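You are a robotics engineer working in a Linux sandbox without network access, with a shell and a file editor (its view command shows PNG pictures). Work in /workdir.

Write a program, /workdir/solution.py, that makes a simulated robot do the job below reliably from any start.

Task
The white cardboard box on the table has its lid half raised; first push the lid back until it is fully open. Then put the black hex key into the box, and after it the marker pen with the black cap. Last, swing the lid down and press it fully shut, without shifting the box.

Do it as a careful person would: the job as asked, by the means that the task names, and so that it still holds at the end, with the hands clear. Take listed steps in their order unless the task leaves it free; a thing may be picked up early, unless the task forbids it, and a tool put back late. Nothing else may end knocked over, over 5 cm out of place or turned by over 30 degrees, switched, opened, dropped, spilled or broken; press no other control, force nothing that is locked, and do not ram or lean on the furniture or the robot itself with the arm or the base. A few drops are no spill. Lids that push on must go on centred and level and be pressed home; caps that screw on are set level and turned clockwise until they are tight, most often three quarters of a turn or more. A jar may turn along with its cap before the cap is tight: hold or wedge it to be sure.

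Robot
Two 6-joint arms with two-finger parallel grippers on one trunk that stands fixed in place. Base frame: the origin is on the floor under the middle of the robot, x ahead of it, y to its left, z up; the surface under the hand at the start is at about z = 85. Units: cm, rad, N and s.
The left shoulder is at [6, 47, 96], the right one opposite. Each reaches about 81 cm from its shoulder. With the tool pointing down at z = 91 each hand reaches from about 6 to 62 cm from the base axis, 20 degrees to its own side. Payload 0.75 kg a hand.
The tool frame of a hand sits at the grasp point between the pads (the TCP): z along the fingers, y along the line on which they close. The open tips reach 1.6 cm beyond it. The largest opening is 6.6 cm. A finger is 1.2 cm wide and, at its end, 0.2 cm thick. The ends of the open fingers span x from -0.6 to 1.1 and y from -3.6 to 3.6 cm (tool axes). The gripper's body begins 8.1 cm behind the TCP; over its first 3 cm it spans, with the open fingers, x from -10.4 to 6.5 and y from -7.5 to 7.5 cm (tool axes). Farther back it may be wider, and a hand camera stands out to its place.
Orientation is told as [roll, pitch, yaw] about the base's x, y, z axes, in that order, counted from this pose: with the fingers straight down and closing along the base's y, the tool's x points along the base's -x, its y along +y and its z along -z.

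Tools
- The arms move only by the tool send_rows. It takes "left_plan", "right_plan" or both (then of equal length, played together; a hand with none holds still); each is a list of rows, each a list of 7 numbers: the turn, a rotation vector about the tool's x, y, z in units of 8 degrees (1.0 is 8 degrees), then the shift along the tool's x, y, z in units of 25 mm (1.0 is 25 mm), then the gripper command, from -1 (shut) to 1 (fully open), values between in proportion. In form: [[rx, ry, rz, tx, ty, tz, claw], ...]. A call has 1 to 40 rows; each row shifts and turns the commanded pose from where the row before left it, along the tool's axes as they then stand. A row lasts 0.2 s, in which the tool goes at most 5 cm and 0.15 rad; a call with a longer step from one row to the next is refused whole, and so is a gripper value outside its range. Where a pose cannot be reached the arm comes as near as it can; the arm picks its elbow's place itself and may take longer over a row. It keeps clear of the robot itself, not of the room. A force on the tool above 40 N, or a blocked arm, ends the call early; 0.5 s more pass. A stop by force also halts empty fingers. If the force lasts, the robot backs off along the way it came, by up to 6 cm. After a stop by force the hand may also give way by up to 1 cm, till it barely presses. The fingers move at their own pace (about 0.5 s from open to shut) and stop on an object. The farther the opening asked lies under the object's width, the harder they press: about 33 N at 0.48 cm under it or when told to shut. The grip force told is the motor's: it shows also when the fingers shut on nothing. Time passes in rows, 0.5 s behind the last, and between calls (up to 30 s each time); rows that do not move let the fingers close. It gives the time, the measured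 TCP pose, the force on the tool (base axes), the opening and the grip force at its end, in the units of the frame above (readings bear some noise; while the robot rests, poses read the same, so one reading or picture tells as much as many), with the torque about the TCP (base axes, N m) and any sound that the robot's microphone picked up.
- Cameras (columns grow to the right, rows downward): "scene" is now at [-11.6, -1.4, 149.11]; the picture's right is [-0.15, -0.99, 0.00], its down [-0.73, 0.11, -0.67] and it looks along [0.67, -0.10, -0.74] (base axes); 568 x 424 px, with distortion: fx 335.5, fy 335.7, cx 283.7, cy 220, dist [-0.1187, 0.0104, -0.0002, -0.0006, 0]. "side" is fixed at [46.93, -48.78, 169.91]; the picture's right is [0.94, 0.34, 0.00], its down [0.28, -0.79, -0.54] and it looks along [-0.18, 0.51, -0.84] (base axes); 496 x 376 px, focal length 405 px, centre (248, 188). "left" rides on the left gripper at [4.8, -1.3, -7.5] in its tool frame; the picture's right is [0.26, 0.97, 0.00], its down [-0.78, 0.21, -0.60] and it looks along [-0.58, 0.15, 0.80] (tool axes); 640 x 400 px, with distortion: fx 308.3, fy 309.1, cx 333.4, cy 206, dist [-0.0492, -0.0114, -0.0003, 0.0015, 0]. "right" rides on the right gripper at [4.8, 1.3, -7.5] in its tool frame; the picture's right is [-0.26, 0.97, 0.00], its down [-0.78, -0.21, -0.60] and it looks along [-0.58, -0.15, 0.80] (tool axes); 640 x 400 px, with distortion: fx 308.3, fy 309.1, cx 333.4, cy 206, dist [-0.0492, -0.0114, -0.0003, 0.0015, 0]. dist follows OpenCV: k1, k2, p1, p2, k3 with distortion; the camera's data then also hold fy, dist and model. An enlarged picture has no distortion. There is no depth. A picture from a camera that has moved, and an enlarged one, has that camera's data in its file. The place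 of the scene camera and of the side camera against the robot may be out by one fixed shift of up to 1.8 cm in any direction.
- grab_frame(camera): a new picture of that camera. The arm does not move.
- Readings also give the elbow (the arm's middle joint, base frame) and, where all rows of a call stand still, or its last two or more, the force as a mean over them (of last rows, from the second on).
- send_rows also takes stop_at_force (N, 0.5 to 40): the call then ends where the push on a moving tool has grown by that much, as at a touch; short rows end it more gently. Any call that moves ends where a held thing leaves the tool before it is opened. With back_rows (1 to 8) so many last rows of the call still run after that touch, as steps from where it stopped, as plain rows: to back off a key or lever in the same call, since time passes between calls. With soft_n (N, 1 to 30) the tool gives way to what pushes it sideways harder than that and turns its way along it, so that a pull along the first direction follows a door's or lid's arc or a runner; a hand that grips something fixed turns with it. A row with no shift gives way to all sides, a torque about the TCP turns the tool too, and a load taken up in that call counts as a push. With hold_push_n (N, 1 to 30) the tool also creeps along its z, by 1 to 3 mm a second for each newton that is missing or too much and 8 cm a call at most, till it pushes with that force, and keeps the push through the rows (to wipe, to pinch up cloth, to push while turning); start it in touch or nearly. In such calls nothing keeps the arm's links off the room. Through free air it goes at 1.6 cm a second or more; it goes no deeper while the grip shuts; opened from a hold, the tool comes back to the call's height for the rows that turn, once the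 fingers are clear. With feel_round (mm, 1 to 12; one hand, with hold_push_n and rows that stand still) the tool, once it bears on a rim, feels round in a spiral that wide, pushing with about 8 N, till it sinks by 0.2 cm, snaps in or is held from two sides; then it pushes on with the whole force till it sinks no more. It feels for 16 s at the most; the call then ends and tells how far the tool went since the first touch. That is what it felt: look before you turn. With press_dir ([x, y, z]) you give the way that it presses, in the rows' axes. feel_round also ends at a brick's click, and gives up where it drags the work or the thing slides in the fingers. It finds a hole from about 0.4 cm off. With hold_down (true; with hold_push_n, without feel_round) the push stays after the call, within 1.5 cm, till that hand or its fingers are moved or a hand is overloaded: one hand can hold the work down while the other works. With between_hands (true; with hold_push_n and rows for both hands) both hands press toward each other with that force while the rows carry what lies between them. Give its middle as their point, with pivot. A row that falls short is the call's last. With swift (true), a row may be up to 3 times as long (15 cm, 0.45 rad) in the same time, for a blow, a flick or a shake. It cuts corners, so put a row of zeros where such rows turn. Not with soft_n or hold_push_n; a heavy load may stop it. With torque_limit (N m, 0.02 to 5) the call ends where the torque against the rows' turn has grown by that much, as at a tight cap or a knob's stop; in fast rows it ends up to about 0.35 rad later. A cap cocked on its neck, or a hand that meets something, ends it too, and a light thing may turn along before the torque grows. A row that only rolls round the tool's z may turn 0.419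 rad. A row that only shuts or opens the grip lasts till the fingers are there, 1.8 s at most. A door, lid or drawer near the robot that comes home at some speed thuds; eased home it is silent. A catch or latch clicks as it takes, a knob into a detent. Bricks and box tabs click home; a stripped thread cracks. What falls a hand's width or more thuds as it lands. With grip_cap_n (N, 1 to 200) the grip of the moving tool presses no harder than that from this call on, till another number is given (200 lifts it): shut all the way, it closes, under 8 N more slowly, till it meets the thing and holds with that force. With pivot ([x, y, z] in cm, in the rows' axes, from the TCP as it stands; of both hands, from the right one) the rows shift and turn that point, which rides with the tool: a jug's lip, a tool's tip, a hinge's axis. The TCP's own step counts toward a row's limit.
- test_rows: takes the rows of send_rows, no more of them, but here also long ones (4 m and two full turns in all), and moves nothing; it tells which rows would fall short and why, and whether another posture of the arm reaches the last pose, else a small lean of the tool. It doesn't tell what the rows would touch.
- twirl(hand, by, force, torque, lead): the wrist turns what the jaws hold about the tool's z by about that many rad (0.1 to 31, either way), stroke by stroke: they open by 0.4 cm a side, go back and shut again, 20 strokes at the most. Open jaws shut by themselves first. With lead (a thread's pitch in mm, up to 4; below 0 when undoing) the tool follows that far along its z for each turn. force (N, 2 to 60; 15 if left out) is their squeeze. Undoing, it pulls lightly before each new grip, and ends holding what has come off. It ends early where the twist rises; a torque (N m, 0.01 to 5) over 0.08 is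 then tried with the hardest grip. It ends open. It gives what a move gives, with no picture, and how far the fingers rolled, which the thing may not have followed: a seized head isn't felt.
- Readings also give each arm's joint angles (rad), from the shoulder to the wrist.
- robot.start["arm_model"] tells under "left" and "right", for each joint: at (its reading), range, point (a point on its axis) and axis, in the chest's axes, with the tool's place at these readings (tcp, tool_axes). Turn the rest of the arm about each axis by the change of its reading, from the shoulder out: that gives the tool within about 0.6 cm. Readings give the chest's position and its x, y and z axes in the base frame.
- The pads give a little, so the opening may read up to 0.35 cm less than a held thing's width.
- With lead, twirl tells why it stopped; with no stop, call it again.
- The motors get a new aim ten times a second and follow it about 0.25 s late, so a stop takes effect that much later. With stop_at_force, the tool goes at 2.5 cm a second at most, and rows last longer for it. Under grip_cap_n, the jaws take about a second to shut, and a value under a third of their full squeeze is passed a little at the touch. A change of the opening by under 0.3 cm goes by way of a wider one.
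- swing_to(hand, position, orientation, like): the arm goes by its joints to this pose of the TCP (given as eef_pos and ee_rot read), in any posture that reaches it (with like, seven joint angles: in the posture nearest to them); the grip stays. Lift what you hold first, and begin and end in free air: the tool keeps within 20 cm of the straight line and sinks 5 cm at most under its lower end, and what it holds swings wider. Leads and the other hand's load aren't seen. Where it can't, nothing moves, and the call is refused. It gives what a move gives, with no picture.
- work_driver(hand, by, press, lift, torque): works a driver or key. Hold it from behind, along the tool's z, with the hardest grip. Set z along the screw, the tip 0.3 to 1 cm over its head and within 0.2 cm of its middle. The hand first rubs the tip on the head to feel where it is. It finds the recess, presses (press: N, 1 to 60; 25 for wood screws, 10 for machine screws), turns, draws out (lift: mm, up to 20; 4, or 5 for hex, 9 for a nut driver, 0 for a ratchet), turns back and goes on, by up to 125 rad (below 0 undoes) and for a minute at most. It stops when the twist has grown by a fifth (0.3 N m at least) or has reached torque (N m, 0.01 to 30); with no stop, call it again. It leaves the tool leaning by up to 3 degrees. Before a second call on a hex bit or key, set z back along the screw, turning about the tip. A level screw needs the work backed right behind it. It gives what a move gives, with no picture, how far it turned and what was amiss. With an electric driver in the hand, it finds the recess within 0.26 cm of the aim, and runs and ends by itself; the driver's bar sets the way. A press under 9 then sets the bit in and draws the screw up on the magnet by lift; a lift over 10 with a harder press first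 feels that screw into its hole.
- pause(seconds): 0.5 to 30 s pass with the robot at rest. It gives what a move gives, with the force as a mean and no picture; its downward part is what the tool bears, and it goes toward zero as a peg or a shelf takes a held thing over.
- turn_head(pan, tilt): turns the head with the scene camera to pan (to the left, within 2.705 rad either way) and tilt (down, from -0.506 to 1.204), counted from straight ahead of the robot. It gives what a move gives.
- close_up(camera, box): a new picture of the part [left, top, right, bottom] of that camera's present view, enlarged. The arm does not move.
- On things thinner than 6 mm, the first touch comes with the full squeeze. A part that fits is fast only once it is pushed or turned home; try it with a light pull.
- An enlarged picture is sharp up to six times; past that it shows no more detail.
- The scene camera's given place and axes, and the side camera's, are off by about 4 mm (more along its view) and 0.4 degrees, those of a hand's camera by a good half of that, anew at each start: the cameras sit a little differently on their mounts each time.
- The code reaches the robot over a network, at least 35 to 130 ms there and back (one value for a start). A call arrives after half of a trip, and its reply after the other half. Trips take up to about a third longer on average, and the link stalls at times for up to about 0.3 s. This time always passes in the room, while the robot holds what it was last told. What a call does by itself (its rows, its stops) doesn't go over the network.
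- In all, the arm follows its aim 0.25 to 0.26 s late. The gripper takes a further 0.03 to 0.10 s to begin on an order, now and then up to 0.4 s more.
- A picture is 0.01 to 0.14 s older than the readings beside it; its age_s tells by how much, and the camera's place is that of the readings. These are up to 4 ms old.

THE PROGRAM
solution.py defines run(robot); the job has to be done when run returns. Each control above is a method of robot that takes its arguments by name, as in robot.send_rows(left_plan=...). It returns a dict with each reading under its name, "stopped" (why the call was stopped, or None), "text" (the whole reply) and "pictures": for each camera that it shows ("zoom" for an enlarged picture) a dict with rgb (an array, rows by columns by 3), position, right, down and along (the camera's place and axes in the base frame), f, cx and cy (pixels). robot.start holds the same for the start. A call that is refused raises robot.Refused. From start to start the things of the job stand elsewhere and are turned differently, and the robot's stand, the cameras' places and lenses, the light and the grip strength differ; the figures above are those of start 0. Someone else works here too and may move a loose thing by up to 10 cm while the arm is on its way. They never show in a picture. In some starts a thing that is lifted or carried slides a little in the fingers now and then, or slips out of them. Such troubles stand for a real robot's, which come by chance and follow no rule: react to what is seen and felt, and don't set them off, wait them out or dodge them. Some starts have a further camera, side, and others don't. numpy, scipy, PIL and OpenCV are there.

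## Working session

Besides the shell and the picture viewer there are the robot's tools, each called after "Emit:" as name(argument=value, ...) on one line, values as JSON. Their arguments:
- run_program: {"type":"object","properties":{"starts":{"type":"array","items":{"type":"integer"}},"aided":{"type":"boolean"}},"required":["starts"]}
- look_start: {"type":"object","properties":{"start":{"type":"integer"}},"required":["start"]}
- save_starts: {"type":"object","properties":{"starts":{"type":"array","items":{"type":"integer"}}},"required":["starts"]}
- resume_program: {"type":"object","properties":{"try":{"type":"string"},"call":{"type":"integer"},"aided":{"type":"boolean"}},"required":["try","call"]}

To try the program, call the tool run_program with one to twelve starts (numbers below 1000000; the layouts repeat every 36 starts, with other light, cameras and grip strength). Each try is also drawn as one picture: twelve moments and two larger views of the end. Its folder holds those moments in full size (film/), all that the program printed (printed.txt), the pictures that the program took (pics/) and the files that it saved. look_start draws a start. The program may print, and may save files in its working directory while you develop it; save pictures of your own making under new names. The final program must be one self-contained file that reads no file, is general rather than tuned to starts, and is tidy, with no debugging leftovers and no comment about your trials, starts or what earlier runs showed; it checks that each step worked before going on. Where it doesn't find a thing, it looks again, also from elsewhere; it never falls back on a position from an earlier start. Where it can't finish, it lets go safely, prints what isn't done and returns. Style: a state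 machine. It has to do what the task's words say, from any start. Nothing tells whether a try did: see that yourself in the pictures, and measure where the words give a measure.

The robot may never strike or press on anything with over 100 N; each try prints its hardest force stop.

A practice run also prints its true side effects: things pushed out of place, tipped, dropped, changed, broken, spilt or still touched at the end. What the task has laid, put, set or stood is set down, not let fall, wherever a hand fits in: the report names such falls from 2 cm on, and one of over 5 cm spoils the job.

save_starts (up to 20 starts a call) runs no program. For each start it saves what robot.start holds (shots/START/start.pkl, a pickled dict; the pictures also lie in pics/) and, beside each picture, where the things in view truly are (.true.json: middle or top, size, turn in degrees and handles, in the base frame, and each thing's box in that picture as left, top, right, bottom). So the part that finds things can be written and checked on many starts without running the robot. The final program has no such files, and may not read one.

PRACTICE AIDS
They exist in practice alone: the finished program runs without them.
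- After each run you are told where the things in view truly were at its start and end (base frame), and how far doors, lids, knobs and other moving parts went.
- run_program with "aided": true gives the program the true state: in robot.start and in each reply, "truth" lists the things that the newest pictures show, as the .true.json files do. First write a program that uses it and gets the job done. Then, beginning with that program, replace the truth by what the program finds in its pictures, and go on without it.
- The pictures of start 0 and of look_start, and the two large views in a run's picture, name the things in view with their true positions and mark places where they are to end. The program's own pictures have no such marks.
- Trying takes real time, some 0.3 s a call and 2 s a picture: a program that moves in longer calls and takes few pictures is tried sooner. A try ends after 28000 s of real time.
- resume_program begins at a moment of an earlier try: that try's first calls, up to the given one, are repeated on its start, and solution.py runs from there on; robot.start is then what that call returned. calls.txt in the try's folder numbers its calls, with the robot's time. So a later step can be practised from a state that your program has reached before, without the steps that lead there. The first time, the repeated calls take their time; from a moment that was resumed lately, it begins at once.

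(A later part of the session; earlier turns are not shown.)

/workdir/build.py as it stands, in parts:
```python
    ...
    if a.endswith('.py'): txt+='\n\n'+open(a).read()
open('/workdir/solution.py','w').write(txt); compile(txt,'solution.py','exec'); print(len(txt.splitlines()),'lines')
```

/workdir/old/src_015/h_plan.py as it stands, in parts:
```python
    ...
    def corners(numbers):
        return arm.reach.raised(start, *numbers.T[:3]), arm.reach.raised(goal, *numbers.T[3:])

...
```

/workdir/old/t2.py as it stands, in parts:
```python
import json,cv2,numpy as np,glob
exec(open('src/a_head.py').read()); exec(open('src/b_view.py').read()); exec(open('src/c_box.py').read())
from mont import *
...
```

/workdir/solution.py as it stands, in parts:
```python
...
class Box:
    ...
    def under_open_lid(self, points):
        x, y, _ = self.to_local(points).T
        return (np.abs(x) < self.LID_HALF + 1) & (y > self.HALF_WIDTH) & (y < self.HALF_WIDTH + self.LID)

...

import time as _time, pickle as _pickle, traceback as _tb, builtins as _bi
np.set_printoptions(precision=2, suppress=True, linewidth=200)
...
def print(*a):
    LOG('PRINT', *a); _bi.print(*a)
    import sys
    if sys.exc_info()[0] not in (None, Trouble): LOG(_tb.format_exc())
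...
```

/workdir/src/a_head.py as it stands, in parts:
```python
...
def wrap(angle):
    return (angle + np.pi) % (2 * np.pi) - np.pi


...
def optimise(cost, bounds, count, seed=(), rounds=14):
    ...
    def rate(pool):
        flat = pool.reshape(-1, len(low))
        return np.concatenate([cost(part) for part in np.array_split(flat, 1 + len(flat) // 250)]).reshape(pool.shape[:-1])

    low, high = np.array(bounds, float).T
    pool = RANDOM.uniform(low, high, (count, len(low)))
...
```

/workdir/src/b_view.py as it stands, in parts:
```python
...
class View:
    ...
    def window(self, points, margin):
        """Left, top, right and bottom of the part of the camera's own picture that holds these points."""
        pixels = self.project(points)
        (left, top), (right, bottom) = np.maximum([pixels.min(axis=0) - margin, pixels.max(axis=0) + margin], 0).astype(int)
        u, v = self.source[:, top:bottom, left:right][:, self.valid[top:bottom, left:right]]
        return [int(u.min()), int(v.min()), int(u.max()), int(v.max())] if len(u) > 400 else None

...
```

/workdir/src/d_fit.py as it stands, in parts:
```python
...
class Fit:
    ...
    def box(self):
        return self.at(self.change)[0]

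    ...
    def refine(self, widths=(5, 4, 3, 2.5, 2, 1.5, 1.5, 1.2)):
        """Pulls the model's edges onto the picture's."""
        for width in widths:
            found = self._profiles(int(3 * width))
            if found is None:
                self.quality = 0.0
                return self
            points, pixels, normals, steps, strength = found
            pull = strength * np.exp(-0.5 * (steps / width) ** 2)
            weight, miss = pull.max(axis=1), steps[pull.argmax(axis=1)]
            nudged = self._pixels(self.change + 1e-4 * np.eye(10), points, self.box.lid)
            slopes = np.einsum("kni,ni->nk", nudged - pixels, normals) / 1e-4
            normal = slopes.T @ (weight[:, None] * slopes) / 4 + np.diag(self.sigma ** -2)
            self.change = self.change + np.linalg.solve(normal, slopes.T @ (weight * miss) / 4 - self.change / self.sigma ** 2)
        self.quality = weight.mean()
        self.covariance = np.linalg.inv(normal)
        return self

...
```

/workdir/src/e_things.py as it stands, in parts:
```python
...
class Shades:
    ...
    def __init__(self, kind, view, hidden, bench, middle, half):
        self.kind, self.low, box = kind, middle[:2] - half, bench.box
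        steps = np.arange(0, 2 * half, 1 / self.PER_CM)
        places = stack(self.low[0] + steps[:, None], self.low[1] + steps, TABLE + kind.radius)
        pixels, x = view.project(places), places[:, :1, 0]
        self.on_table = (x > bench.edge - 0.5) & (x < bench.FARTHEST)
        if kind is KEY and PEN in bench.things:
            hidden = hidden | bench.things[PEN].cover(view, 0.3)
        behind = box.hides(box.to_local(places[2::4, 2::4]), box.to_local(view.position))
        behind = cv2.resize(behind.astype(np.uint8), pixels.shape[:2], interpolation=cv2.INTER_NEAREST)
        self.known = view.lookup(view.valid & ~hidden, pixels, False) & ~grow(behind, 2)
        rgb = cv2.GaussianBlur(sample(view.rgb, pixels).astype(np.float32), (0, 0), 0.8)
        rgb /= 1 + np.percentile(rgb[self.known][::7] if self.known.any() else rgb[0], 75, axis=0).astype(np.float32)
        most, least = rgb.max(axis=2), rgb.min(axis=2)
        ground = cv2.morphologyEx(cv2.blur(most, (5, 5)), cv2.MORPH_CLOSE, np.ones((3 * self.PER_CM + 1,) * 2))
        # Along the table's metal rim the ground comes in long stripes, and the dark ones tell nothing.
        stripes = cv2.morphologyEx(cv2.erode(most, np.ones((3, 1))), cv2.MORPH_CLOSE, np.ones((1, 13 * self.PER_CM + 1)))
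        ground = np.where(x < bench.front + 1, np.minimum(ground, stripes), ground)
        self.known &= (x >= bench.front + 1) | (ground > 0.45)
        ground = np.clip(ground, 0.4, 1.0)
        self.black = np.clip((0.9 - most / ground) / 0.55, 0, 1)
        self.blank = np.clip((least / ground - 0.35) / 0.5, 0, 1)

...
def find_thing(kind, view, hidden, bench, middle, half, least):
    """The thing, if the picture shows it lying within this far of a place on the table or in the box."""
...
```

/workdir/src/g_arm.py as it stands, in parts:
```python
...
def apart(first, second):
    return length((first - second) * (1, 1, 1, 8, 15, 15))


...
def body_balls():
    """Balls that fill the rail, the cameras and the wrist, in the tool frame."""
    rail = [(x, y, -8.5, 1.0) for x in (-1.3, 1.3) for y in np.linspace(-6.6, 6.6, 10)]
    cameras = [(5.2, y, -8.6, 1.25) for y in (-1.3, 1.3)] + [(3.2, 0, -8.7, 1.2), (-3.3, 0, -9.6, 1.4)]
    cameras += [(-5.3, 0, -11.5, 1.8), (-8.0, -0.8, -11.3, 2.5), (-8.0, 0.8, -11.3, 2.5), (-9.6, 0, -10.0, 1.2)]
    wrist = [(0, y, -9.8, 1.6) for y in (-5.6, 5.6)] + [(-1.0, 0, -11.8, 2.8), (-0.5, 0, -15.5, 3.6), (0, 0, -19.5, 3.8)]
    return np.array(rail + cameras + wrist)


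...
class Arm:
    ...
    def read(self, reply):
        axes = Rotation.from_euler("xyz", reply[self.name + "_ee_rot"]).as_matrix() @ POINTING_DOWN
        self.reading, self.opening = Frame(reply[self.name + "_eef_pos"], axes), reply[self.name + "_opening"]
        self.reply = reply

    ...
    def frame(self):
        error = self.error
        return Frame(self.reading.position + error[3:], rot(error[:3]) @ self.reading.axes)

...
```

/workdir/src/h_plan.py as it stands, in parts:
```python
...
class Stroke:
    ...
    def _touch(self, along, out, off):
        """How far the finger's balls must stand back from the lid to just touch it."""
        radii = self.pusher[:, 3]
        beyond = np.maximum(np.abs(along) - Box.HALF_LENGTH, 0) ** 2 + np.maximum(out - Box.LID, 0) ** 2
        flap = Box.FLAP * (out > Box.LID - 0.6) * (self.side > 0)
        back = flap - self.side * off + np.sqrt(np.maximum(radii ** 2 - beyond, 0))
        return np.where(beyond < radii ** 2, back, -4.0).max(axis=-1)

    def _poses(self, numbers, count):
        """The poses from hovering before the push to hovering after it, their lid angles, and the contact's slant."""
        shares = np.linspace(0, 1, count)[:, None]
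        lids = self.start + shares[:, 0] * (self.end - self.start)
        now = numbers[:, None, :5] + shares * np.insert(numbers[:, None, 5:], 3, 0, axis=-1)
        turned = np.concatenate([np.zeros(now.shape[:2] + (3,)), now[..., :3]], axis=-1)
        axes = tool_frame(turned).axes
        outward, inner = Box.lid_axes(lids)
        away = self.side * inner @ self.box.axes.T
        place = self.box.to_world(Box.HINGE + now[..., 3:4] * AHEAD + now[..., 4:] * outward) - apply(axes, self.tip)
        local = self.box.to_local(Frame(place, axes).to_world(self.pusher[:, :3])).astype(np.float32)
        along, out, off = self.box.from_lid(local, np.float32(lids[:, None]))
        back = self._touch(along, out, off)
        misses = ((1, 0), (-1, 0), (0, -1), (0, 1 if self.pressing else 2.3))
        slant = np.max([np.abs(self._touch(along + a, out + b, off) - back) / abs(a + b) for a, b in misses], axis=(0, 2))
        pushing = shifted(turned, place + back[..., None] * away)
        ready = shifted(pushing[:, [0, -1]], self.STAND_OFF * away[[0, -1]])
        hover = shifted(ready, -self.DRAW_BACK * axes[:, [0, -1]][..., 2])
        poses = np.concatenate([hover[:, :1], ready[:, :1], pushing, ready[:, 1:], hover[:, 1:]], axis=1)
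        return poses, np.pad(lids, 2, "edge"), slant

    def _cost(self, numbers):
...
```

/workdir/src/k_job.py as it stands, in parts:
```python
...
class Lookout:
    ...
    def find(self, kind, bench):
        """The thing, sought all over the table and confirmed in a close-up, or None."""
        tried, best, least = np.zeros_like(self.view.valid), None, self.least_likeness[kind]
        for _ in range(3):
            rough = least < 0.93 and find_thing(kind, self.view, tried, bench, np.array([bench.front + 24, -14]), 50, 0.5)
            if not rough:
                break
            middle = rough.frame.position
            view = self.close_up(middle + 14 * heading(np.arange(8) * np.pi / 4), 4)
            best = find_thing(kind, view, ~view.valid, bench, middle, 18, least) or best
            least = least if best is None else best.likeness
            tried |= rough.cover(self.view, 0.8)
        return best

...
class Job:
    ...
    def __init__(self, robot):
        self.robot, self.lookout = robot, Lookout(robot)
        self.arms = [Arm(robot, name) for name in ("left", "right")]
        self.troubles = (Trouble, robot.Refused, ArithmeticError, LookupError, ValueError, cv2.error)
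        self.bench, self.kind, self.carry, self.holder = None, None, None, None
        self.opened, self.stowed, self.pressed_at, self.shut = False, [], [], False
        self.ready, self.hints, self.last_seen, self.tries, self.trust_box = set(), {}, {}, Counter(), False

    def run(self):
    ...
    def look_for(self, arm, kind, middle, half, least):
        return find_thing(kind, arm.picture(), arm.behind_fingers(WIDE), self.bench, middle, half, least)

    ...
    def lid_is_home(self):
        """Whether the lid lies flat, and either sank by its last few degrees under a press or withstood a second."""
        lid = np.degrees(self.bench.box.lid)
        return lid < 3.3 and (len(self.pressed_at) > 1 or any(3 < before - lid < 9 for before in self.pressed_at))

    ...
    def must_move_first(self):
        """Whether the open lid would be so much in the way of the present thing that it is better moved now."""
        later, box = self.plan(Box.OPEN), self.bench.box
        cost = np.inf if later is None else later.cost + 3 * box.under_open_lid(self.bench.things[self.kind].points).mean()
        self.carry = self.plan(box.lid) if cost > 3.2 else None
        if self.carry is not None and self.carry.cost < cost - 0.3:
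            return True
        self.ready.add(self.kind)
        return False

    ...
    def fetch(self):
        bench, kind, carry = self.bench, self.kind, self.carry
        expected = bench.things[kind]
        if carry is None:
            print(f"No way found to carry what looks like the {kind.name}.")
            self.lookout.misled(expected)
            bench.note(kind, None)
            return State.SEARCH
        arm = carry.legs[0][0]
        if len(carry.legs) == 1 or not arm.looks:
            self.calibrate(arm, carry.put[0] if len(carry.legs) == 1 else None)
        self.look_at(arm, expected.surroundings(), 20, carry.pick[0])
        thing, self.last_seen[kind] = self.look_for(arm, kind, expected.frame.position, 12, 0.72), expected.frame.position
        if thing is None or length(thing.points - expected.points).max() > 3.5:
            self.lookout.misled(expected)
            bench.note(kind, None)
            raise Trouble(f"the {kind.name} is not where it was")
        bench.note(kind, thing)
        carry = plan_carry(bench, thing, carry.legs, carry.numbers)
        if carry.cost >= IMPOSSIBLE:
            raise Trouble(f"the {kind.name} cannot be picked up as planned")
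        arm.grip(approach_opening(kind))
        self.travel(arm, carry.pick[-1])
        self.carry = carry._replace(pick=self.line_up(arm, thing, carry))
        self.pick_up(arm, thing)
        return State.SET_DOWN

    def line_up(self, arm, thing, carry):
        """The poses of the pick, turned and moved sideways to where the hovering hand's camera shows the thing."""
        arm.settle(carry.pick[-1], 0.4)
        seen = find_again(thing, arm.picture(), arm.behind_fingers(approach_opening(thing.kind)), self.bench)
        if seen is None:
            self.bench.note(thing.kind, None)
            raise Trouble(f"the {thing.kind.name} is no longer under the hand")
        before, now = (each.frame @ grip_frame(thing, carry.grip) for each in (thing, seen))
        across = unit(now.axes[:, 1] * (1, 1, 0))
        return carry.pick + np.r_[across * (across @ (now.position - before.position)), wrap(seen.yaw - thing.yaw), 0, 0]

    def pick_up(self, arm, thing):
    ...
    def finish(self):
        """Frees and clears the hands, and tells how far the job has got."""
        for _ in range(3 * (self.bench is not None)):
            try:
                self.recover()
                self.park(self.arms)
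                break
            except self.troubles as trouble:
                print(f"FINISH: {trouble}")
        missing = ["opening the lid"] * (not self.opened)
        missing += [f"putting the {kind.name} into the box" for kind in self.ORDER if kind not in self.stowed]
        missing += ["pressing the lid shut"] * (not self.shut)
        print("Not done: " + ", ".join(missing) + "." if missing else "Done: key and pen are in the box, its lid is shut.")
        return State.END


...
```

```bash
cd /workdir; cat > sub.py <<'E'
def sub(p,*pairs):
    s=open(p).read()
    for a,b in pairs:
        assert s.count(a)==1,(p,a,s.count(a))
        s=s.replace(a,b)
    open(p,'w').write(s)
E
python - <<'E'
from sub import sub
sub('src/a_head.py',
('''        flat = pool.reshape(-1, len(low))
        return np.concatenate([cost(part) for part in np.array_split(flat, 1 + len(flat) // 250)]).reshape(pool.shape[:-1])
''','''        flat = pool.reshape(-1, len(low))
        batches = np.array_split(flat, 1 + len(flat) // 250)
        return np.concatenate([cost(batch) for batch in batches]).reshape(pool.shape[:-1])
'''))
sub('src/b_view.py',
('''        (left, top), (right, bottom) = np.maximum([pixels.min(axis=0) - margin, pixels.max(axis=0) + margin], 0).astype(int)
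''','''        corners = np.maximum([pixels.min(axis=0) - margin, pixels.max(axis=0) + margin], 0)
        (left, top), (right, bottom) = corners.astype(int)
'''))
sub('src/d_fit.py',
('''            self.change = self.change + np.linalg.solve(normal, slopes.T @ (weight * miss) / 4 - self.change / self.sigma ** 2)
''','''            drive = slopes.T @ (weight * miss) / 4 - self.change / self.sigma ** 2
            self.change = self.change + np.linalg.solve(normal, drive)
'''))
sub('src/e_things.py',
('''        stripes = cv2.morphologyEx(cv2.erode(most, np.ones((3, 1))), cv2.MORPH_CLOSE, np.ones((1, 13 * self.PER_CM + 1)))
''','''        along_rim = np.ones((1, 13 * self.PER_CM + 1))
        stripes = cv2.morphologyEx(cv2.erode(most, np.ones((3, 1))), cv2.MORPH_CLOSE, along_rim)
'''))
sub('src/g_arm.py',
('''    wrist = [(0, y, -9.8, 1.6) for y in (-5.6, 5.6)] + [(-1.0, 0, -11.8, 2.8), (-0.5, 0, -15.5, 3.6), (0, 0, -19.5, 3.8)]
''','''    wrist = [(0, -5.6, -9.8, 1.6), (0, 5.6, -9.8, 1.6), (-1.0, 0, -11.8, 2.8), (-0.5, 0, -15.5, 3.6), (0, 0, -19.5, 3.8)]
'''.replace("(-1.0, 0, -11.8","(-1, 0, -11.8")))
sub('src/h_plan.py',
('''        slant = np.max([np.abs(self._touch(along + a, out + b, off) - back) / abs(a + b) for a, b in misses], axis=(0, 2))
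''','''        slants = [np.abs(self._touch(along + a, out + b, off) - back) / abs(a + b) for a, b in misses]
'''),
('''np.pad(lids, 2, "edge"), slant\n''','''np.pad(lids, 2, "edge"), np.max(slants, axis=(0, 2))\n'''))
sub('src/k_job.py',
('''        for _ in range(3):
            rough = least < 0.93 and find_thing(kind, self.view, tried, bench, np.array([bench.front + 24, -14]), 50, 0.5)
''','''        table_middle = np.array([bench.front + 24, -14])
        for _ in range(3):
            rough = least < 0.93 and find_thing(kind, self.view, tried, bench, table_middle, 50, 0.5)
'''),
('''        cost = np.inf if later is None else later.cost + 3 * box.under_open_lid(self.bench.things[self.kind].points).mean()
''','''        covered = box.under_open_lid(self.bench.things[self.kind].points).mean()
        cost = np.inf if later is None else later.cost + 3 * covered
'''),
('''        thing, self.last_seen[kind] = self.look_for(arm, kind, expected.frame.position, 12, 0.72), expected.frame.position
''','''        self.last_seen[kind] = expected.frame.position
        thing = self.look_for(arm, kind, expected.frame.position, 12, 0.72)
'''),
('''        return carry.pick + np.r_[across * (across @ (now.position - before.position)), wrap(seen.yaw - thing.yaw), 0, 0]
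''','''        sideways = across * (across @ (now.position - before.position))
        return carry.pick + np.r_[sideways, wrap(seen.yaw - thing.yaw), 0, 0]
'''),
('''        print("Not done: " + ", ".join(missing) + "." if missing else "Done: key and pen are in the box, its lid is shut.")
''','''        if self.closed_from is not None and self.bench.box.apart(self.closed_from) > 2:
            missing.append("keeping the box in its place")
        print(f"Not done: {', '.join(missing)}." if missing else "Done: key and pen are in the box, its lid is shut.")
'''),
('''        lid = np.degrees(self.bench.box.lid)
        ends = [65, 100, 125]''','''        self.closed_from = self.closed_from or self.bench.box
        lid = np.degrees(self.bench.box.lid)
        ends = [65, 100, 125]'''),
('''        self.bench, self.kind, self.carry, self.holder = None, None, None, None
        self.opened, self.stowed, self.pressed_at, self.shut = False, [], [], False
        self.ready, self.hints, self.last_seen, self.tries, self.trust_box = set(), {}, {}, Counter(), False
''','''        self.tries = Counter()
        # What is known of the table; the box is trusted to stand still once a seeming move of it has been surveyed.
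        self.bench, self.last_seen, self.trust_box = None, {}, False
        # The thing being worked on, its carry and the arm that holds it; things that may stay put while the lid opens.
        self.kind, self.carry, self.holder, self.hints, self.ready = None, None, None, {}, set()
        # How far the job has got.
        self.opened, self.stowed, self.closed_from, self.pressed_at, self.shut = False, [], None, [], False
'''))
E
awk 'length>120 {print FILENAME":"FNR": "length": "$0}' src/*.py; python build.py dev; cp -r src old/src_038
python - <<'E'
import ast,re,collections
s=open('/workdir/solution.py').read(); s=s[:s.index('import time as _time')]
t=ast.parse(s)
names=[n.name for n in ast.walk(t) if isinstance(n,(ast.FunctionDef,ast.ClassDef))]+[x.id for n in ast.walk(t) if isinstance(n,ast.Assign) for tt in n.targets for x in ast.walk(tt) if isinstance(x,ast.Name)]+[x.attr for n in ast.walk(t) if isinstance(n,ast.Assign) for tt in n.targets for x in ast.walk(tt) if isinstance(x,ast.Attribute)]
for n in sorted(set(names)):
    if len(re.findall(r'\b'+n+r'\b',s))<2: print('unused',n)
E
```

```text
2047 lines
unused __getitem__
unused __matmul__
```

Emit:
run_program(starts=[99,15,87,110,120,122,124,132], aided=true)

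```text
start 99: the program ran to its end; ended at 922 s after 703 calls; force stops 0; side effects: none; picture: runs/039_start99/film.png
truly, at the start (base frame, cm): box lid middle [45.1, 12.2, 99.7], turned to 74.9 degrees (shut 0.0, open 150.0); hex key middle [42.2, -20.1, 85.2], turned 93.0 degrees; toy box middle [48.6, 10.4, 89.3], turned 62.0 degrees; marker pen middle [46.0, -33.1, 85.9], turned -98.0 degrees; front right wheel middle [52.9, -27.7, 89.7], turned to 0.0 degrees (shut 0.0, open 360.0); car roof middle [59.7, -24.4, 94.1], turned -35.0 degrees; rear right wheel middle [58.6, -19.5, 89.7], turned to 0.0 degrees (shut 0.0, open 360.0); front right wheel middle [34.6, 48.7, 87.8], turned to 0.1 degrees (shut 0.0, open 360.0); toy car middle [58.7, -25.8, 91.5], turned -35.0 degrees; car roof middle [40.4, 44.9, 93.3], turned -91.0 degrees
truly, at the end (base frame, cm): box lid middle [49.0, 10.1, 93.6], turned to -0.0 degrees (shut 0.0, open 150.0); hex key middle [48.9, 13.5, 85.6], turned 18.0 degrees; toy box middle [48.5, 10.4, 89.3], turned 62.0 degrees; marker pen middle [49.2, 10.0, 86.7], turned -100.0 degrees; car roof middle [40.4, 44.9, 93.3], turned -91.0 degrees; toy car middle [39.1, 44.9, 90.4], turned -91.0 degrees; front left wheel middle [34.4, 41.3, 87.8], turned to 0.1 degrees (shut 0.0, open 360.0); car roof middle [43.2, 31.1, 93.3], turned -90.0 degrees; roof screw middle [43.8, 31.1, 93.5], turned -90.0 degrees; rear left wheel middle [44.3, 41.2, 89.4], turned to 0.1 degrees (shut 0.0, open 360.0); toy car middle [41.9, 31.2, 90.4], turned -90.0 degrees; front left wheel middle [50.6, 41.1, 90.5], turned to 0.3 degrees (shut 0.0, open 360.0); car roof middle [56.5, 44.7, 95.9], turned -91.0 degrees; front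 left wheel middle [37.3, 27.5, 87.8], turned to 0.1 degrees (shut 0.0, open 360.0); roof screw middle [57.2, 44.7, 96.1], turned -91.0 degrees; toy car middle [55.2, 44.7, 93.0], turned -91.0 degrees
truly, parts that move: box lid turns from 0 (shut) to 150 (open) degrees: 74.9 at the start, -0 to 150 on the way, -0 at the end; front right wheel turns from 0 (shut) to 360 (open) degrees: 0 at the start, 0 to 0 on the way, 0 at the end; rear right wheel turns from 0 (shut) to 360 (open) degrees: 0 at the start, 0 to 0 on the way, 0 at the end; front right wheel turns from 0 (shut) to 360 (open) degrees: 0.1 at the start, 0.1 to 0.1 on the way, 0.1 at the end; front right wheel turns from 0 (shut) to 360 (open) degrees: 0 at the start, 0 to 0.1 on the way, 0 at the end; front left wheel turns from 0 (shut) to 360 (open) degrees: 0.1 at the start, 0.1 to 0.1 on the way, 0.1 at the end; front right wheel turns from 0 (shut) to 360 (open) degrees: 0.1 at the start, 0.1 to 0.1 on the way, 0.1 at the end; rear left wheel turns from 0 (shut) to 360 (open) degrees: 0.1 at the start, 0 to 0.1 on the way, 0.1 at the end
The hex key lies in the box.
FETCH: the box seems to have been moved
The marker pen lies in the box.
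Done: key and pen are in the box, its lid is shut.

start 15: the program ran to its end; ended at 1099 s after 777 calls; force stops 0; side effects: none; picture: runs/039_start15/film.png
truly, at the start (base frame, cm): box lid middle [53.1, 4.3, 99.7], turned to 74.9 degrees (shut 0.0, open 150.0); hex key middle [41.4, -20.6, 85.2], turned -109.0 degrees; toy box middle [50.4, 7.2, 89.3], turned -137.0 degrees; marker pen middle [48.7, -49.1, 85.9], turned -127.0 degrees; front right wheel middle [39.6, 48.7, 87.8], turned to 0.1 degrees (shut 0.0, open 360.0); bonnet screw middle [40.7, 45.0, 90.7], turned -91.0 degrees; car roof middle [45.4, 44.9, 93.3], turned -91.0 degrees; front right wheel middle [57.9, -27.7, 89.7], turned to 0.0 degrees (shut 0.0, open 360.0); toy car middle [44.1, 44.9, 90.4], turned -91.0 degrees
truly, at the end (base frame, cm): box lid middle [49.7, 7.9, 93.6], turned to -0.0 degrees (shut 0.0, open 150.0); hex key middle [51.2, 9.5, 85.6], turned -149.0 degrees; toy box middle [50.1, 7.4, 89.3], turned -138.0 degrees; marker pen middle [51.3, 5.6, 86.3], turned 36.0 degrees; car roof middle [45.4, 44.9, 93.3], turned -91.0 degrees; front left wheel middle [39.4, 41.3, 87.8], turned to 0.1 degrees (shut 0.0, open 360.0); toy car middle [44.1, 44.9, 90.4], turned -91.0 degrees; car roof middle [48.2, 31.1, 93.3], turned -90.0 degrees; rear left wheel middle [49.3, 41.2, 89.4], turned to 0.1 degrees (shut 0.0, open 360.0); toy car middle [46.9, 31.2, 90.4], turned -90.0 degrees; front left wheel middle [42.3, 27.5, 87.8], turned to 0.1 degrees (shut 0.0, open 360.0); front left wheel middle [55.6, 41.1, 90.5], turned to 0.3 degrees (shut 0.0, open 360.0); car roof middle [61.5, 44.7, 95.9], turned -91.0 degrees; toy car middle [60.2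, 44.7, 93.0], turned -91.0 degrees; rear left wheel middle [52.2, 27.4, 89.4], turned to 0.1 degrees (shut 0.0, open 360.0); bonnet screw middle [59.6, 31.2, 93.3], turned -90.0 degrees
truly, parts that move: box lid turns from 0 (shut) to 150 (open) degrees: 74.9 at the start, -0 to 150 on the way, -0 at the end; front right wheel turns from 0 (shut) to 360 (open) degrees: 0.1 at the start, 0.1 to 0.1 on the way, 0.1 at the end; front right wheel turns from 0 (shut) to 360 (open) degrees: 0 at the start, 0 to 0 on the way, 0 at the end; front right wheel turns from 0 (shut) to 360 (open) degrees: 0 at the start, 0 to 0.1 on the way, 0 at the end; front left wheel turns from 0 (shut) to 360 (open) degrees: 0.1 at the start, 0 to 0.1 on the way, 0.1 at the end; front left wheel turns from 0 (shut) to 360 (open) degrees: 0.1 at the start, 0.1 to 0.1 on the way, 0.1 at the end; front right wheel turns from 0 (shut) to 360 (open) degrees: 0.1 at the start, 0.1 to 0.1 on the way, 0.1 at the end; rear left wheel turns from 0 (shut) to 360 (open) degrees: 0.1 at the start, 0 to 0.1 on the way, 0.1 at the end
SET_DOWN: the right arm: stopped in row 1 (right hand): the held thing left the tool; the commanded pose is now the measured 
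The hex key lies in the box.
The marker pen lies in the box.
Done: key and pen are in the box, its lid is shut.

start 87: the program ran to its end; ended at 5 s after 5 calls; force stops 0; side effects: none; picture: runs/039_start87/film.png
truly, at the start (base frame, cm): box lid middle [53.1, 4.3, 99.7], turned to 74.9 degrees (shut 0.0, open 150.0); hex key middle [41.4, -20.6, 85.2], turned -109.0 degrees; toy box middle [50.4, 7.2, 89.3], turned -137.0 degrees; marker pen middle [48.7, -49.1, 85.9], turned -128.0 degrees; front right wheel middle [57.9, -27.7, 89.7], turned to 0.0 degrees (shut 0.0, open 360.0); car roof middle [45.4, 44.9, 93.3], turned -91.0 degrees; car roof middle [64.7, -24.4, 94.1], turned -35.0 degrees; front right wheel middle [39.6, 48.7, 87.8], turned to 0.1 degrees (shut 0.0, open 360.0); rear right wheel middle [63.6, -19.5, 89.7], turned to 0.0 degrees (shut 0.0, open 360.0); toy car middle [63.7, -25.8, 91.5], turned -35.0 degrees; toy car middle [44.1, 44.9, 90.4], turned -91.0 degrees; front left wheel middle [39.4, 41.3, 87.8], turned to 0.1 degrees (shut 0.0, open 360.0); rear right wheel middle [49.5, 48.5, 89.4], turned to 0.1 degrees (shut 0.0, open 360.0)
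truly, at the end (base frame, cm): box lid middle [53.1, 4.3, 99.7], turned to 74.9 degrees (shut 0.0, open 150.0); hex key middle [41.4, -20.6, 85.2], turned -109.0 degrees; toy box middle [50.4, 7.2, 89.3], turned -137.0 degrees; marker pen middle [48.7, -49.1, 85.9], turned -128.0 degrees; front right wheel middle [57.9, -27.7, 89.7], turned to 0.0 degrees (shut 0.0, open 360.0); car roof middle [64.7, -24.4, 94.1], turned -35.0 degrees; rear right wheel middle [63.6, -19.5, 89.7], turned to 0.0 degrees (shut 0.0, open 360.0); toy car middle [63.7, -25.8, 91.5], turned -35.0 degrees
truly, parts that move: box lid turns from 0 (shut) to 150 (open) degrees: 74.9 at the start, 74.9 to 74.9 on the way, 74.9 at the end; front right wheel turns from 0 (shut) to 360 (open) degrees: 0 at the start, 0 to 0 on the way, 0 at the end; front right wheel turns from 0 (shut) to 360 (open) degrees: 0.1 at the start, 0.1 to 0.1 on the way, 0.1 at the end; rear right wheel turns from 0 (shut) to 360 (open) degrees: 0 at the start, 0 to 0 on the way, 0 at the end; front left wheel turns from 0 (shut) to 360 (open) degrees: 0.1 at the start, 0.1 to 0.1 on the way, 0.1 at the end; rear right wheel turns from 0 (shut) to 360 (open) degrees: 0.1 at the start, 0.1 to 0.1 on the way, 0.1 at the end; rear right wheel turns from 0 (shut) to 360 (open) degrees: 0 at the start, 0 to 0 on the way, 0 at the end; front right wheel turns from 0 (shut) to 360 (open) degrees: 0 at the start, 0 to 0 on the way, 0 at the end
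START: the left arm fell short of its path
START: the left arm fell short of its path
START: the left arm fell short of its path
Giving up after too many tries at START.
Not done: opening the lid, putting the hex key into the box, putting the marker pen into the box, pressing the lid shut.

start 110: the program ran to its end; ended at 1117 s after 748 calls; force stops 0; side effects: none; picture: runs/039_start110/film.png
truly, at the start (base frame, cm): box lid middle [53.9, 14.3, 99.7], turned to 74.9 degrees (shut 0.0, open 150.0); hex key middle [59.6, -7.7, 85.2], turned -152.0 degrees; toy box middle [52.1, 17.8, 89.3], turned -152.0 degrees; marker pen middle [57.1, -23.0, 85.9], turned -82.0 degrees; front left wheel middle [47.3, 37.5, 87.8], turned to 0.1 degrees (shut 0.0, open 360.0); car roof middle [53.2, 41.1, 93.3], turned -90.0 degrees; toy car middle [51.9, 41.2, 90.4], turned -90.0 degrees; rear left wheel middle [57.2, 37.4, 89.4], turned to 0.1 degrees (shut 0.0, open 360.0); front left wheel middle [44.4, 51.3, 87.8], turned to 0.1 degrees (shut 0.0, open 360.0)
truly, at the end (base frame, cm): box lid middle [57.2, 8.2, 96.9], turned to 150.0 degrees (shut 0.0, open 150.0); hex key middle [52.3, 19.3, 85.6], turned 12.0 degrees; toy box middle [52.1, 17.8, 89.3], turned -152.0 degrees; marker pen middle [57.1, -23.0, 85.9], turned -82.0 degrees; bonnet screw middle [45.7, 55.0, 90.7], turned -91.0 degrees; car roof middle [50.4, 54.9, 93.3], turned -91.0 degrees; bonnet screw middle [48.5, 41.2, 90.7], turned -90.0 degrees; front left wheel middle [44.4, 51.3, 87.8], turned to 0.1 degrees (shut 0.0, open 360.0); car roof middle [53.2, 41.1, 93.3], turned -90.0 degrees; toy car middle [49.1, 54.9, 90.4], turned -91.0 degrees; front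 left wheel middle [47.3, 37.5, 87.8], turned to 0.1 degrees (shut 0.0, open 360.0); toy car middle [51.9, 41.2, 90.4], turned -90.0 degrees; rear left wheel middle [54.3, 51.2, 89.4], turned to 0.1 degrees (shut 0.0, open 360.0); rear left wheel middle [57.2, 37.4, 89.4], turned to 0.1 degrees (shut 0.0, open 360.0); front left wheel middle [60.6, 51.1, 90.5], turned to 0.3 degrees (shut 0.0, open 360.0); car roof middle [66.5, 54.7, 95.9], turned -91.0 degrees
truly, parts that move: box lid turns from 0 (shut) to 150 (open) degrees: 74.9 at the start, 74.9 to 150 on the way, 150 at the end; front left wheel turns from 0 (shut) to 360 (open) degrees: 0.1 at the start, 0.1 to 0.1 on the way, 0.1 at the end; rear left wheel turns from 0 (shut) to 360 (open) degrees: 0.1 at the start, 0.1 to 0.3 on the way, 0.1 at the end; front left wheel turns from 0 (shut) to 360 (open) degrees: 0.1 at the start, 0.1 to 0.1 on the way, 0.1 at the end; rear left wheel turns from 0 (shut) to 360 (open) degrees: 0.1 at the start, 0.1 to 0.1 on the way, 0.1 at the end; rear left wheel turns from 0 (shut) to 360 (open) degrees: 0.1 at the start, 0.1 to 0.1 on the way, 0.1 at the end; front left wheel turns from 0 (shut) to 360 (open) degrees: 0.3 at the start, 0.3 to 0.3 on the way, 0.3 at the end; front left wheel turns from 0 (shut) to 360 (open) degrees: 0.3 at the start, 0.3 to 0.3 on the way, 0.3 at the end
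FETCH: the hex key is no longer under the hand
FETCH: the hex key cannot be picked up as planned
FETCH: the hex key cannot be picked up as planned
FETCH: the hex key cannot be picked up as planned
FETCH: the hex key cannot be picked up as planned
FETCH: the hex key cannot be picked up as planned
FETCH: the hex key cannot be picked up as planned
FETCH: the hex key cannot be picked up as planned
FETCH: the hex key cannot be picked up as planned
FETCH: the hex key cannot be picked up as planned
FETCH: the hex key cannot be picked up as planned
FETCH: the hex key cannot be picked up as planned
FETCH: the hex key cannot be picked up as planned
FETCH: the hex key cannot be picked up as planned
The hex key lies in the box.
Giving up after too many tries at FETCH.
Not done: putting the marker pen into the box, pressing the lid shut.

start 120: the program ran to its end; ended at 1093 s after 785 calls; force stops 0; side effects: none; picture: runs/039_start120/film.png
truly, at the start (base frame, cm): box lid middle [48.4, 8.5, 99.7], turned to 74.9 degrees (shut 0.0, open 150.0); hex key middle [54.2, -6.9, 85.2], turned 7.0 degrees; toy box middle [52.3, 8.2, 89.3], turned 86.0 degrees; marker pen middle [54.0, -25.9, 85.9], turned 14.0 degrees; front left wheel middle [47.3, 32.5, 87.8], turned to 0.1 degrees (shut 0.0, open 360.0); car roof middle [53.2, 36.1, 93.3], turned -90.0 degrees; toy car middle [51.9, 36.2, 90.4], turned -90.0 degrees; rear left wheel middle [57.2, 32.4, 89.4], turned to 0.1 degrees (shut 0.0, open 360.0)
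truly, at the end (base frame, cm): box lid middle [52.8, 8.1, 93.6], turned to -0.0 degrees (shut 0.0, open 150.0); hex key middle [53.2, 8.6, 85.6], turned -102.0 degrees; toy box middle [52.2, 8.2, 89.3], turned 87.0 degrees; marker pen middle [52.1, 9.3, 86.9], turned -89.0 degrees; car roof middle [50.4, 49.9, 93.3], turned -91.0 degrees; front left wheel middle [44.4, 46.3, 87.8], turned to 0.1 degrees (shut 0.0, open 360.0); toy car middle [49.1, 49.9, 90.4], turned -91.0 degrees; car roof middle [53.2, 36.1, 93.3], turned -90.0 degrees; rear left wheel middle [54.3, 46.2, 89.4], turned to 0.1 degrees (shut 0.0, open 360.0); front left wheel middle [47.3, 32.5, 87.8], turned to 0.1 degrees (shut 0.0, open 360.0); toy car middle [51.9, 36.2, 90.4], turned -90.0 degrees; front left wheel middle [60.6, 46.1, 90.5], turned to 0.3 degrees (shut 0.0, open 360.0); rear left wheel middle [57.2, 32.4, 89.4], turned to 0.1 degrees (shut 0.0, open 360.0); car roof middle [66.5, 49.7, 95.9], turned -91.0 degrees; toy car middle [65.2, 49.7, 93.0], turned -91.0 degrees; bonnet screw middle [64.6, 36.2, 93.3], turned -90.0 degrees
truly, parts that move: box lid turns from 0 (shut) to 150 (open) degrees: 74.9 at the start, -0 to 150 on the way, -0 at the end; front left wheel turns from 0 (shut) to 360 (open) degrees: 0.1 at the start, 0 to 0.1 on the way, 0.1 at the end; rear left wheel turns from 0 (shut) to 360 (open) degrees: 0.1 at the start, 0 to 0.1 on the way, 0.1 at the end; front left wheel turns from 0 (shut) to 360 (open) degrees: 0.1 at the start, 0.1 to 0.1 on the way, 0.1 at the end; front left wheel turns from 0 (shut) to 360 (open) degrees: 0.1 at the start, 0.1 to 0.1 on the way, 0.1 at the end; rear left wheel turns from 0 (shut) to 360 (open) degrees: 0.1 at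 the start, 0.1 to 0.1 on the way, 0.1 at the end; rear left wheel turns from 0 (shut) to 360 (open) degrees: 0.1 at the start, 0.1 to 0.1 on the way, 0.1 at the end; front left wheel turns from 0 (shut) to 360 (open) degrees: 0.3 at the start, 0.3 to 0.3 on the way, 0.3 at the end
The hex key lies in the box.
SET_DOWN: the left arm: stopped in row 1 (left hand): the held thing left the tool; the commanded pose is now the measured o
The marker pen lies in the box.
Done: key and pen are in the box, its lid is shut.

start 122: the program ran to its end; ended at 834 s after 659 calls; force stops 0; side effects: none; picture: runs/039_start122/film.png
truly, at the start (base frame, cm): box lid middle [41.7, 16.8, 99.7], turned to 74.9 degrees (shut 0.0, open 150.0); hex key middle [44.1, -7.4, 85.2], turned 138.0 degrees; toy box middle [44.7, 14.2, 89.3], turned 49.0 degrees; marker pen middle [38.6, -28.2, 85.9], turned -66.0 degrees; front left wheel middle [42.3, 37.5, 87.8], turned to 0.1 degrees (shut 0.0, open 360.0); car roof middle [48.2, 41.1, 93.3], turned -90.0 degrees; toy car middle [46.9, 41.2, 90.4], turned -90.0 degrees; rear left wheel middle [52.2, 37.4, 89.4], turned to 0.1 degrees (shut 0.0, open 360.0); direction switch middle [66.6, -61.5, 103.9], slid to -0.5 (shut -0.5, open 0.5); front left wheel middle [58.5, 37.5, 90.5], turned to 0.3 degrees (shut 0.0, open 360.0); front left wheel middle [39.4, 51.3, 87.8], turned to 0.1 degrees (shut 0.0, open 360.0); parts tray middle [58.2, -60.0, 86.2], turned -92.0 degrees; car roof middle [45.4, 54.9, 93.3], turned -91.0 degrees; car roof middle [64.3, 41.1, 95.9], turned -90.0 degrees; rear left wheel middle [49.3, 51.2, 89.4], turned to 0.1 degrees (shut 0.0, open 360.0); cordless screwdriver middle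 [68.5, -61.5, 97.5], turned -90.0 degrees
truly, at the end (base frame, cm): box lid middle [44.9, 14.3, 93.6], turned to -0.0 degrees (shut 0.0, open 150.0); hex key middle [45.3, 14.5, 85.6], turned -130.0 degrees; toy box middle [44.5, 14.7, 89.3], turned 48.0 degrees; marker pen middle [42.5, 16.1, 86.5], turned -149.0 degrees; car roof middle [45.4, 54.9, 93.3], turned -91.0 degrees; bonnet screw middle [43.5, 41.2, 90.7], turned -90.0 degrees; front left wheel middle [39.4, 51.3, 87.8], turned to 0.1 degrees (shut 0.0, open 360.0); car roof middle [48.2, 41.1, 93.3], turned -90.0 degrees; roof screw middle [48.8, 41.1, 93.5], turned -90.0 degrees; toy car middle [44.1, 54.9, 90.4], turned -91.0 degrees; front left wheel middle [42.3, 37.5, 87.8], turned to 0.1 degrees (shut 0.0, open 360.0); toy car middle [46.9, 41.2, 90.4], turned -90.0 degrees; rear left wheel middle [49.3, 51.2, 89.4], turned to 0.1 degrees (shut 0.0, open 360.0); rear left wheel middle [52.2, 37.4, 89.4], turned to 0.1 degrees (shut 0.0, open 360.0); front left wheel middle [55.6, 51.1, 90.5], turned to 0.3 degrees (shut 0.0, open 360.0); bonnet screw middle [59.6, 41.2, 93.3], turned -90.0 degrees
truly, parts that move: box lid turns from 0 (shut) to 150 (open) degrees: 74.9 at the start, -0 to 150 on the way, -0 at the end; front left wheel turns from 0 (shut) to 360 (open) degrees: 0.1 at the start, 0.1 to 0.1 on the way, 0.1 at the end; rear left wheel turns from 0 (shut) to 360 (open) degrees: 0.1 at the start, 0.1 to 0.1 on the way, 0.1 at the end; direction switch slides from -5 (shut) to 5 (open) mm: -5 at the start, -5 to -5 on the way, -5 at the end; front left wheel turns from 0 (shut) to 360 (open) degrees: 0.3 at the start, 0.3 to 0.3 on the way, 0.3 at the end; front left wheel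 turns from 0 (shut) to 360 (open) degrees: 0.1 at the start, 0.1 to 0.1 on the way, 0.1 at the end; rear left wheel turns from 0 (shut) to 360 (open) degrees: 0.1 at the start, 0.1 to 0.1 on the way, 0.1 at the end; front left wheel turns from 0 (shut) to 360 (open) degrees: 0.3 at the start, 0.3 to 0.3 on the way, 0.3 at the end
The hex key lies in the box.
FETCH: the fingers missed the marker pen
The marker pen lies in the box.
Done: key and pen are in the box, its lid is shut.

start 124: the program ran to its end; ended at 653 s after 529 calls; force stops 0; side effects: none; picture: runs/039_start124/film.png
truly, at the start (base frame, cm): box lid middle [46.9, -0.8, 99.7], turned to 74.9 degrees (shut 0.0, open 150.0); hex key middle [45.0, -20.5, 85.2], turned 109.0 degrees; toy box middle [48.6, -4.3, 89.3], turned 26.0 degrees; marker pen middle [40.3, -41.4, 85.9], turned 176.0 degrees; front left wheel middle [37.3, 27.5, 87.8], turned to 0.1 degrees (shut 0.0, open 360.0); car roof middle [43.2, 31.1, 93.3], turned -90.0 degrees; front right wheel middle [52.9, -27.7, 89.7], turned to 0.0 degrees (shut 0.0, open 360.0); toy car middle [41.9, 31.2, 90.4], turned -90.0 degrees; car roof middle [59.7, -24.4, 94.1], turned -35.0 degrees; rear left wheel middle [47.2, 27.4, 89.4], turned to 0.1 degrees (shut 0.0, open 360.0); toy car middle [58.7, -25.8, 91.5], turned -35.0 degrees; rear right wheel middle [58.6, -19.5, 89.7], turned to 0.0 degrees (shut 0.0, open 360.0); front left wheel middle [53.5, 27.5, 90.5], turned to 0.3 degrees (shut 0.0, open 360.0); front left wheel middle [58.9, -31.9, 89.7], turned to 0.0 degrees (shut 0.0, open 360.0); car roof middle [59.3, 31.1, 95.9], turned -90.0 degrees; front left wheel middle [34.4, 41.3, 87.8],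 turned to 0.1 degrees (shut 0.0, open 360.0)
truly, at the end (base frame, cm): box lid middle [48.7, -4.9, 93.6], turned to -0.0 degrees (shut 0.0, open 150.0); hex key middle [46.5, -6.6, 85.6], turned -154.0 degrees; toy box middle [48.4, -4.4, 89.3], turned 26.0 degrees; marker pen middle [47.5, -4.7, 86.8], turned 28.0 degrees; car roof middle [40.4, 44.9, 93.3], turned -91.0 degrees; toy car middle [39.1, 44.9, 90.4], turned -91.0 degrees; front left wheel middle [34.4, 41.3, 87.8], turned to 0.1 degrees (shut 0.0, open 360.0); car roof middle [43.2, 31.1, 93.3], turned -90.0 degrees; rear left wheel middle [44.3, 41.2, 89.4], turned to 0.1 degrees (shut 0.0, open 360.0); toy car middle [41.9, 31.2, 90.4], turned -90.0 degrees; front left wheel middle [50.6, 41.1, 90.5], turned to 0.3 degrees (shut 0.0, open 360.0); car roof middle [56.5, 44.7, 95.9], turned -91.0 degrees; front left wheel middle [37.3, 27.5, 87.8], turned to 0.1 degrees (shut 0.0, open 360.0); toy car middle [55.2, 44.7, 93.0], turned -91.0 degrees; rear left wheel middle [47.2, 27.4, 89.4], turned to 0.1 degrees (shut 0.0, open 360.0); car roof middle [59.3, 31.1, 95.9], turned -90.0 degrees
truly, parts that move: box lid turns from 0 (shut) to 150 (open) degrees: 74.9 at the start, -0 to 150 on the way, -0 at the end; front left wheel turns from 0 (shut) to 360 (open) degrees: 0.1 at the start, 0.1 to 0.1 on the way, 0.1 at the end; front right wheel turns from 0 (shut) to 360 (open) degrees: 0 at the start, 0 to 0 on the way, 0 at the end; rear left wheel turns from 0 (shut) to 360 (open) degrees: 0.1 at the start, 0 to 0.1 on the way, 0.1 at the end; rear right wheel turns from 0 (shut) to 360 (open) degrees: 0 at the start, 0 to 0 on the way, 0 at the end; front left wheel turns from 0 (shut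) to 360 (open) degrees: 0.3 at the start, 0.3 to 0.3 on the way, 0.3 at the end; front left wheel turns from 0 (shut) to 360 (open) degrees: 0 at the start, 0 to 0 on the way, 0 at the end; front left wheel turns from 0 (shut) to 360 (open) degrees: 0.1 at the start, 0.1 to 0.1 on the way, 0.1 at the end
The hex key lies in the box.
The marker pen lies in the box.
Done: key and pen are in the box, its lid is shut.

start 132: the program ran to its end; ended at 877 s after 733 calls; force stops 0; side effects: none; picture: runs/039_start132/film.png
truly, at the start (base frame, cm): box lid middle [31.4, 27.4, 99.7], turned to 74.9 degrees (shut 0.0, open 150.0); hex key middle [42.2, -11.6, 85.2], turned 10.0 degrees; toy box middle [34.2, 24.7, 89.3], turned 46.0 degrees; marker pen middle [27.1, -29.9, 85.9], turned -107.0 degrees; car roof middle [38.2, 46.1, 93.3], turned -90.0 degrees; roof screw middle [38.8, 46.1, 93.5], turned -90.0 degrees; bonnet screw middle [33.5, 46.2, 90.7], turned -90.0 degrees; toy car middle [36.9, 46.2, 90.4], turned -90.0 degrees; rear left wheel middle [42.2, 42.4, 89.4], turned to 0.1 degrees (shut 0.0, open 360.0); car roof middle [54.3, 46.1, 95.9], turned -90.0 degrees; front left wheel middle [32.3, 42.5, 87.8], turned to 0.1 degrees (shut 0.0, open 360.0); front left wheel middle [48.5, 42.5, 90.5], turned to 0.3 degrees (shut 0.0, open 360.0); roof screw middle [36.0, 59.9, 93.5], turned -91.0 degrees; car roof middle [35.4, 59.9, 93.3], turned -91.0 degrees; toy car middle [53.0, 46.1, 93.0], turned -90.0 degrees; direction switch middle [56.6, -56.5, 103.9], slid to -0.5 (shut -0.5, open 0.5)
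truly, at the end (base frame, cm): box lid middle [34.4, 24.4, 93.6], turned to -0.0 degrees (shut 0.0, open 150.0); hex key middle [34.6, 23.8, 85.6], turned -152.0 degrees; toy box middle [34.0, 24.8, 89.3], turned 46.0 degrees; marker pen middle [33.7, 25.8, 86.6], turned -133.0 degrees; car roof middle [38.2, 46.1, 93.3], turned -90.0 degrees; roof screw middle [38.8, 46.1, 93.5], turned -90.0 degrees; bonnet screw middle [33.5, 46.2, 90.7], turned -90.0 degrees; car roof middle [35.4, 59.9, 93.3], turned -91.0 degrees; toy car middle [36.9, 46.2, 90.4], turned -90.0 degrees; front left wheel middle [32.3, 42.5, 87.8], turned to 0.1 degrees (shut 0.0, open 360.0); front left wheel middle [29.4, 56.3, 87.8], turned to 0.1 degrees (shut 0.0, open 360.0); toy car middle [34.1, 59.9, 90.4], turned -91.0 degrees; rear left wheel middle [39.3, 56.2, 89.4], turned to 0.1 degrees (shut 0.0, open 360.0); rear left wheel middle [42.2, 42.4, 89.4], turned to 0.1 degrees (shut 0.0, open 360.0); bonnet screw middle [49.6, 46.2, 93.3], turned -90.0 degrees; front left wheel middle [45.6, 56.1, 90.5], turned to 0.3 degrees (shut 0.0, open 360.0)
truly, parts that move: box lid turns from 0 (shut) to 150 (open) degrees: 74.9 at the start, -0 to 150 on the way, -0 at the end; rear left wheel turns from 0 (shut) to 360 (open) degrees: 0.1 at the start, 0.1 to 0.1 on the way, 0.1 at the end; front left wheel turns from 0 (shut) to 360 (open) degrees: 0.1 at the start, 0.1 to 0.1 on the way, 0.1 at the end; front left wheel turns from 0 (shut) to 360 (open) degrees: 0.3 at the start, 0.3 to 0.3 on the way, 0.3 at the end; direction switch slides from -5 (shut) to 5 (open) mm: -5 at the start, -5 to -5 on the way, -5 at the end; rear left wheel turns from 0 (shut) to 360 (open) degrees: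 0.1 at the start, 0.1 to 0.1 on the way, 0.1 at the end; rear left wheel turns from 0 (shut) to 360 (open) degrees: 0.1 at the start, 0.1 to 0.1 on the way, 0.1 at the end; front left wheel turns from 0 (shut) to 360 (open) degrees: 0.1 at the start, 0.1 to 0.1 on the way, 0.1 at the end
The hex key lies in the box.
The marker pen lies in the box.
Done: key and pen are in the box, its lid is shut.
```

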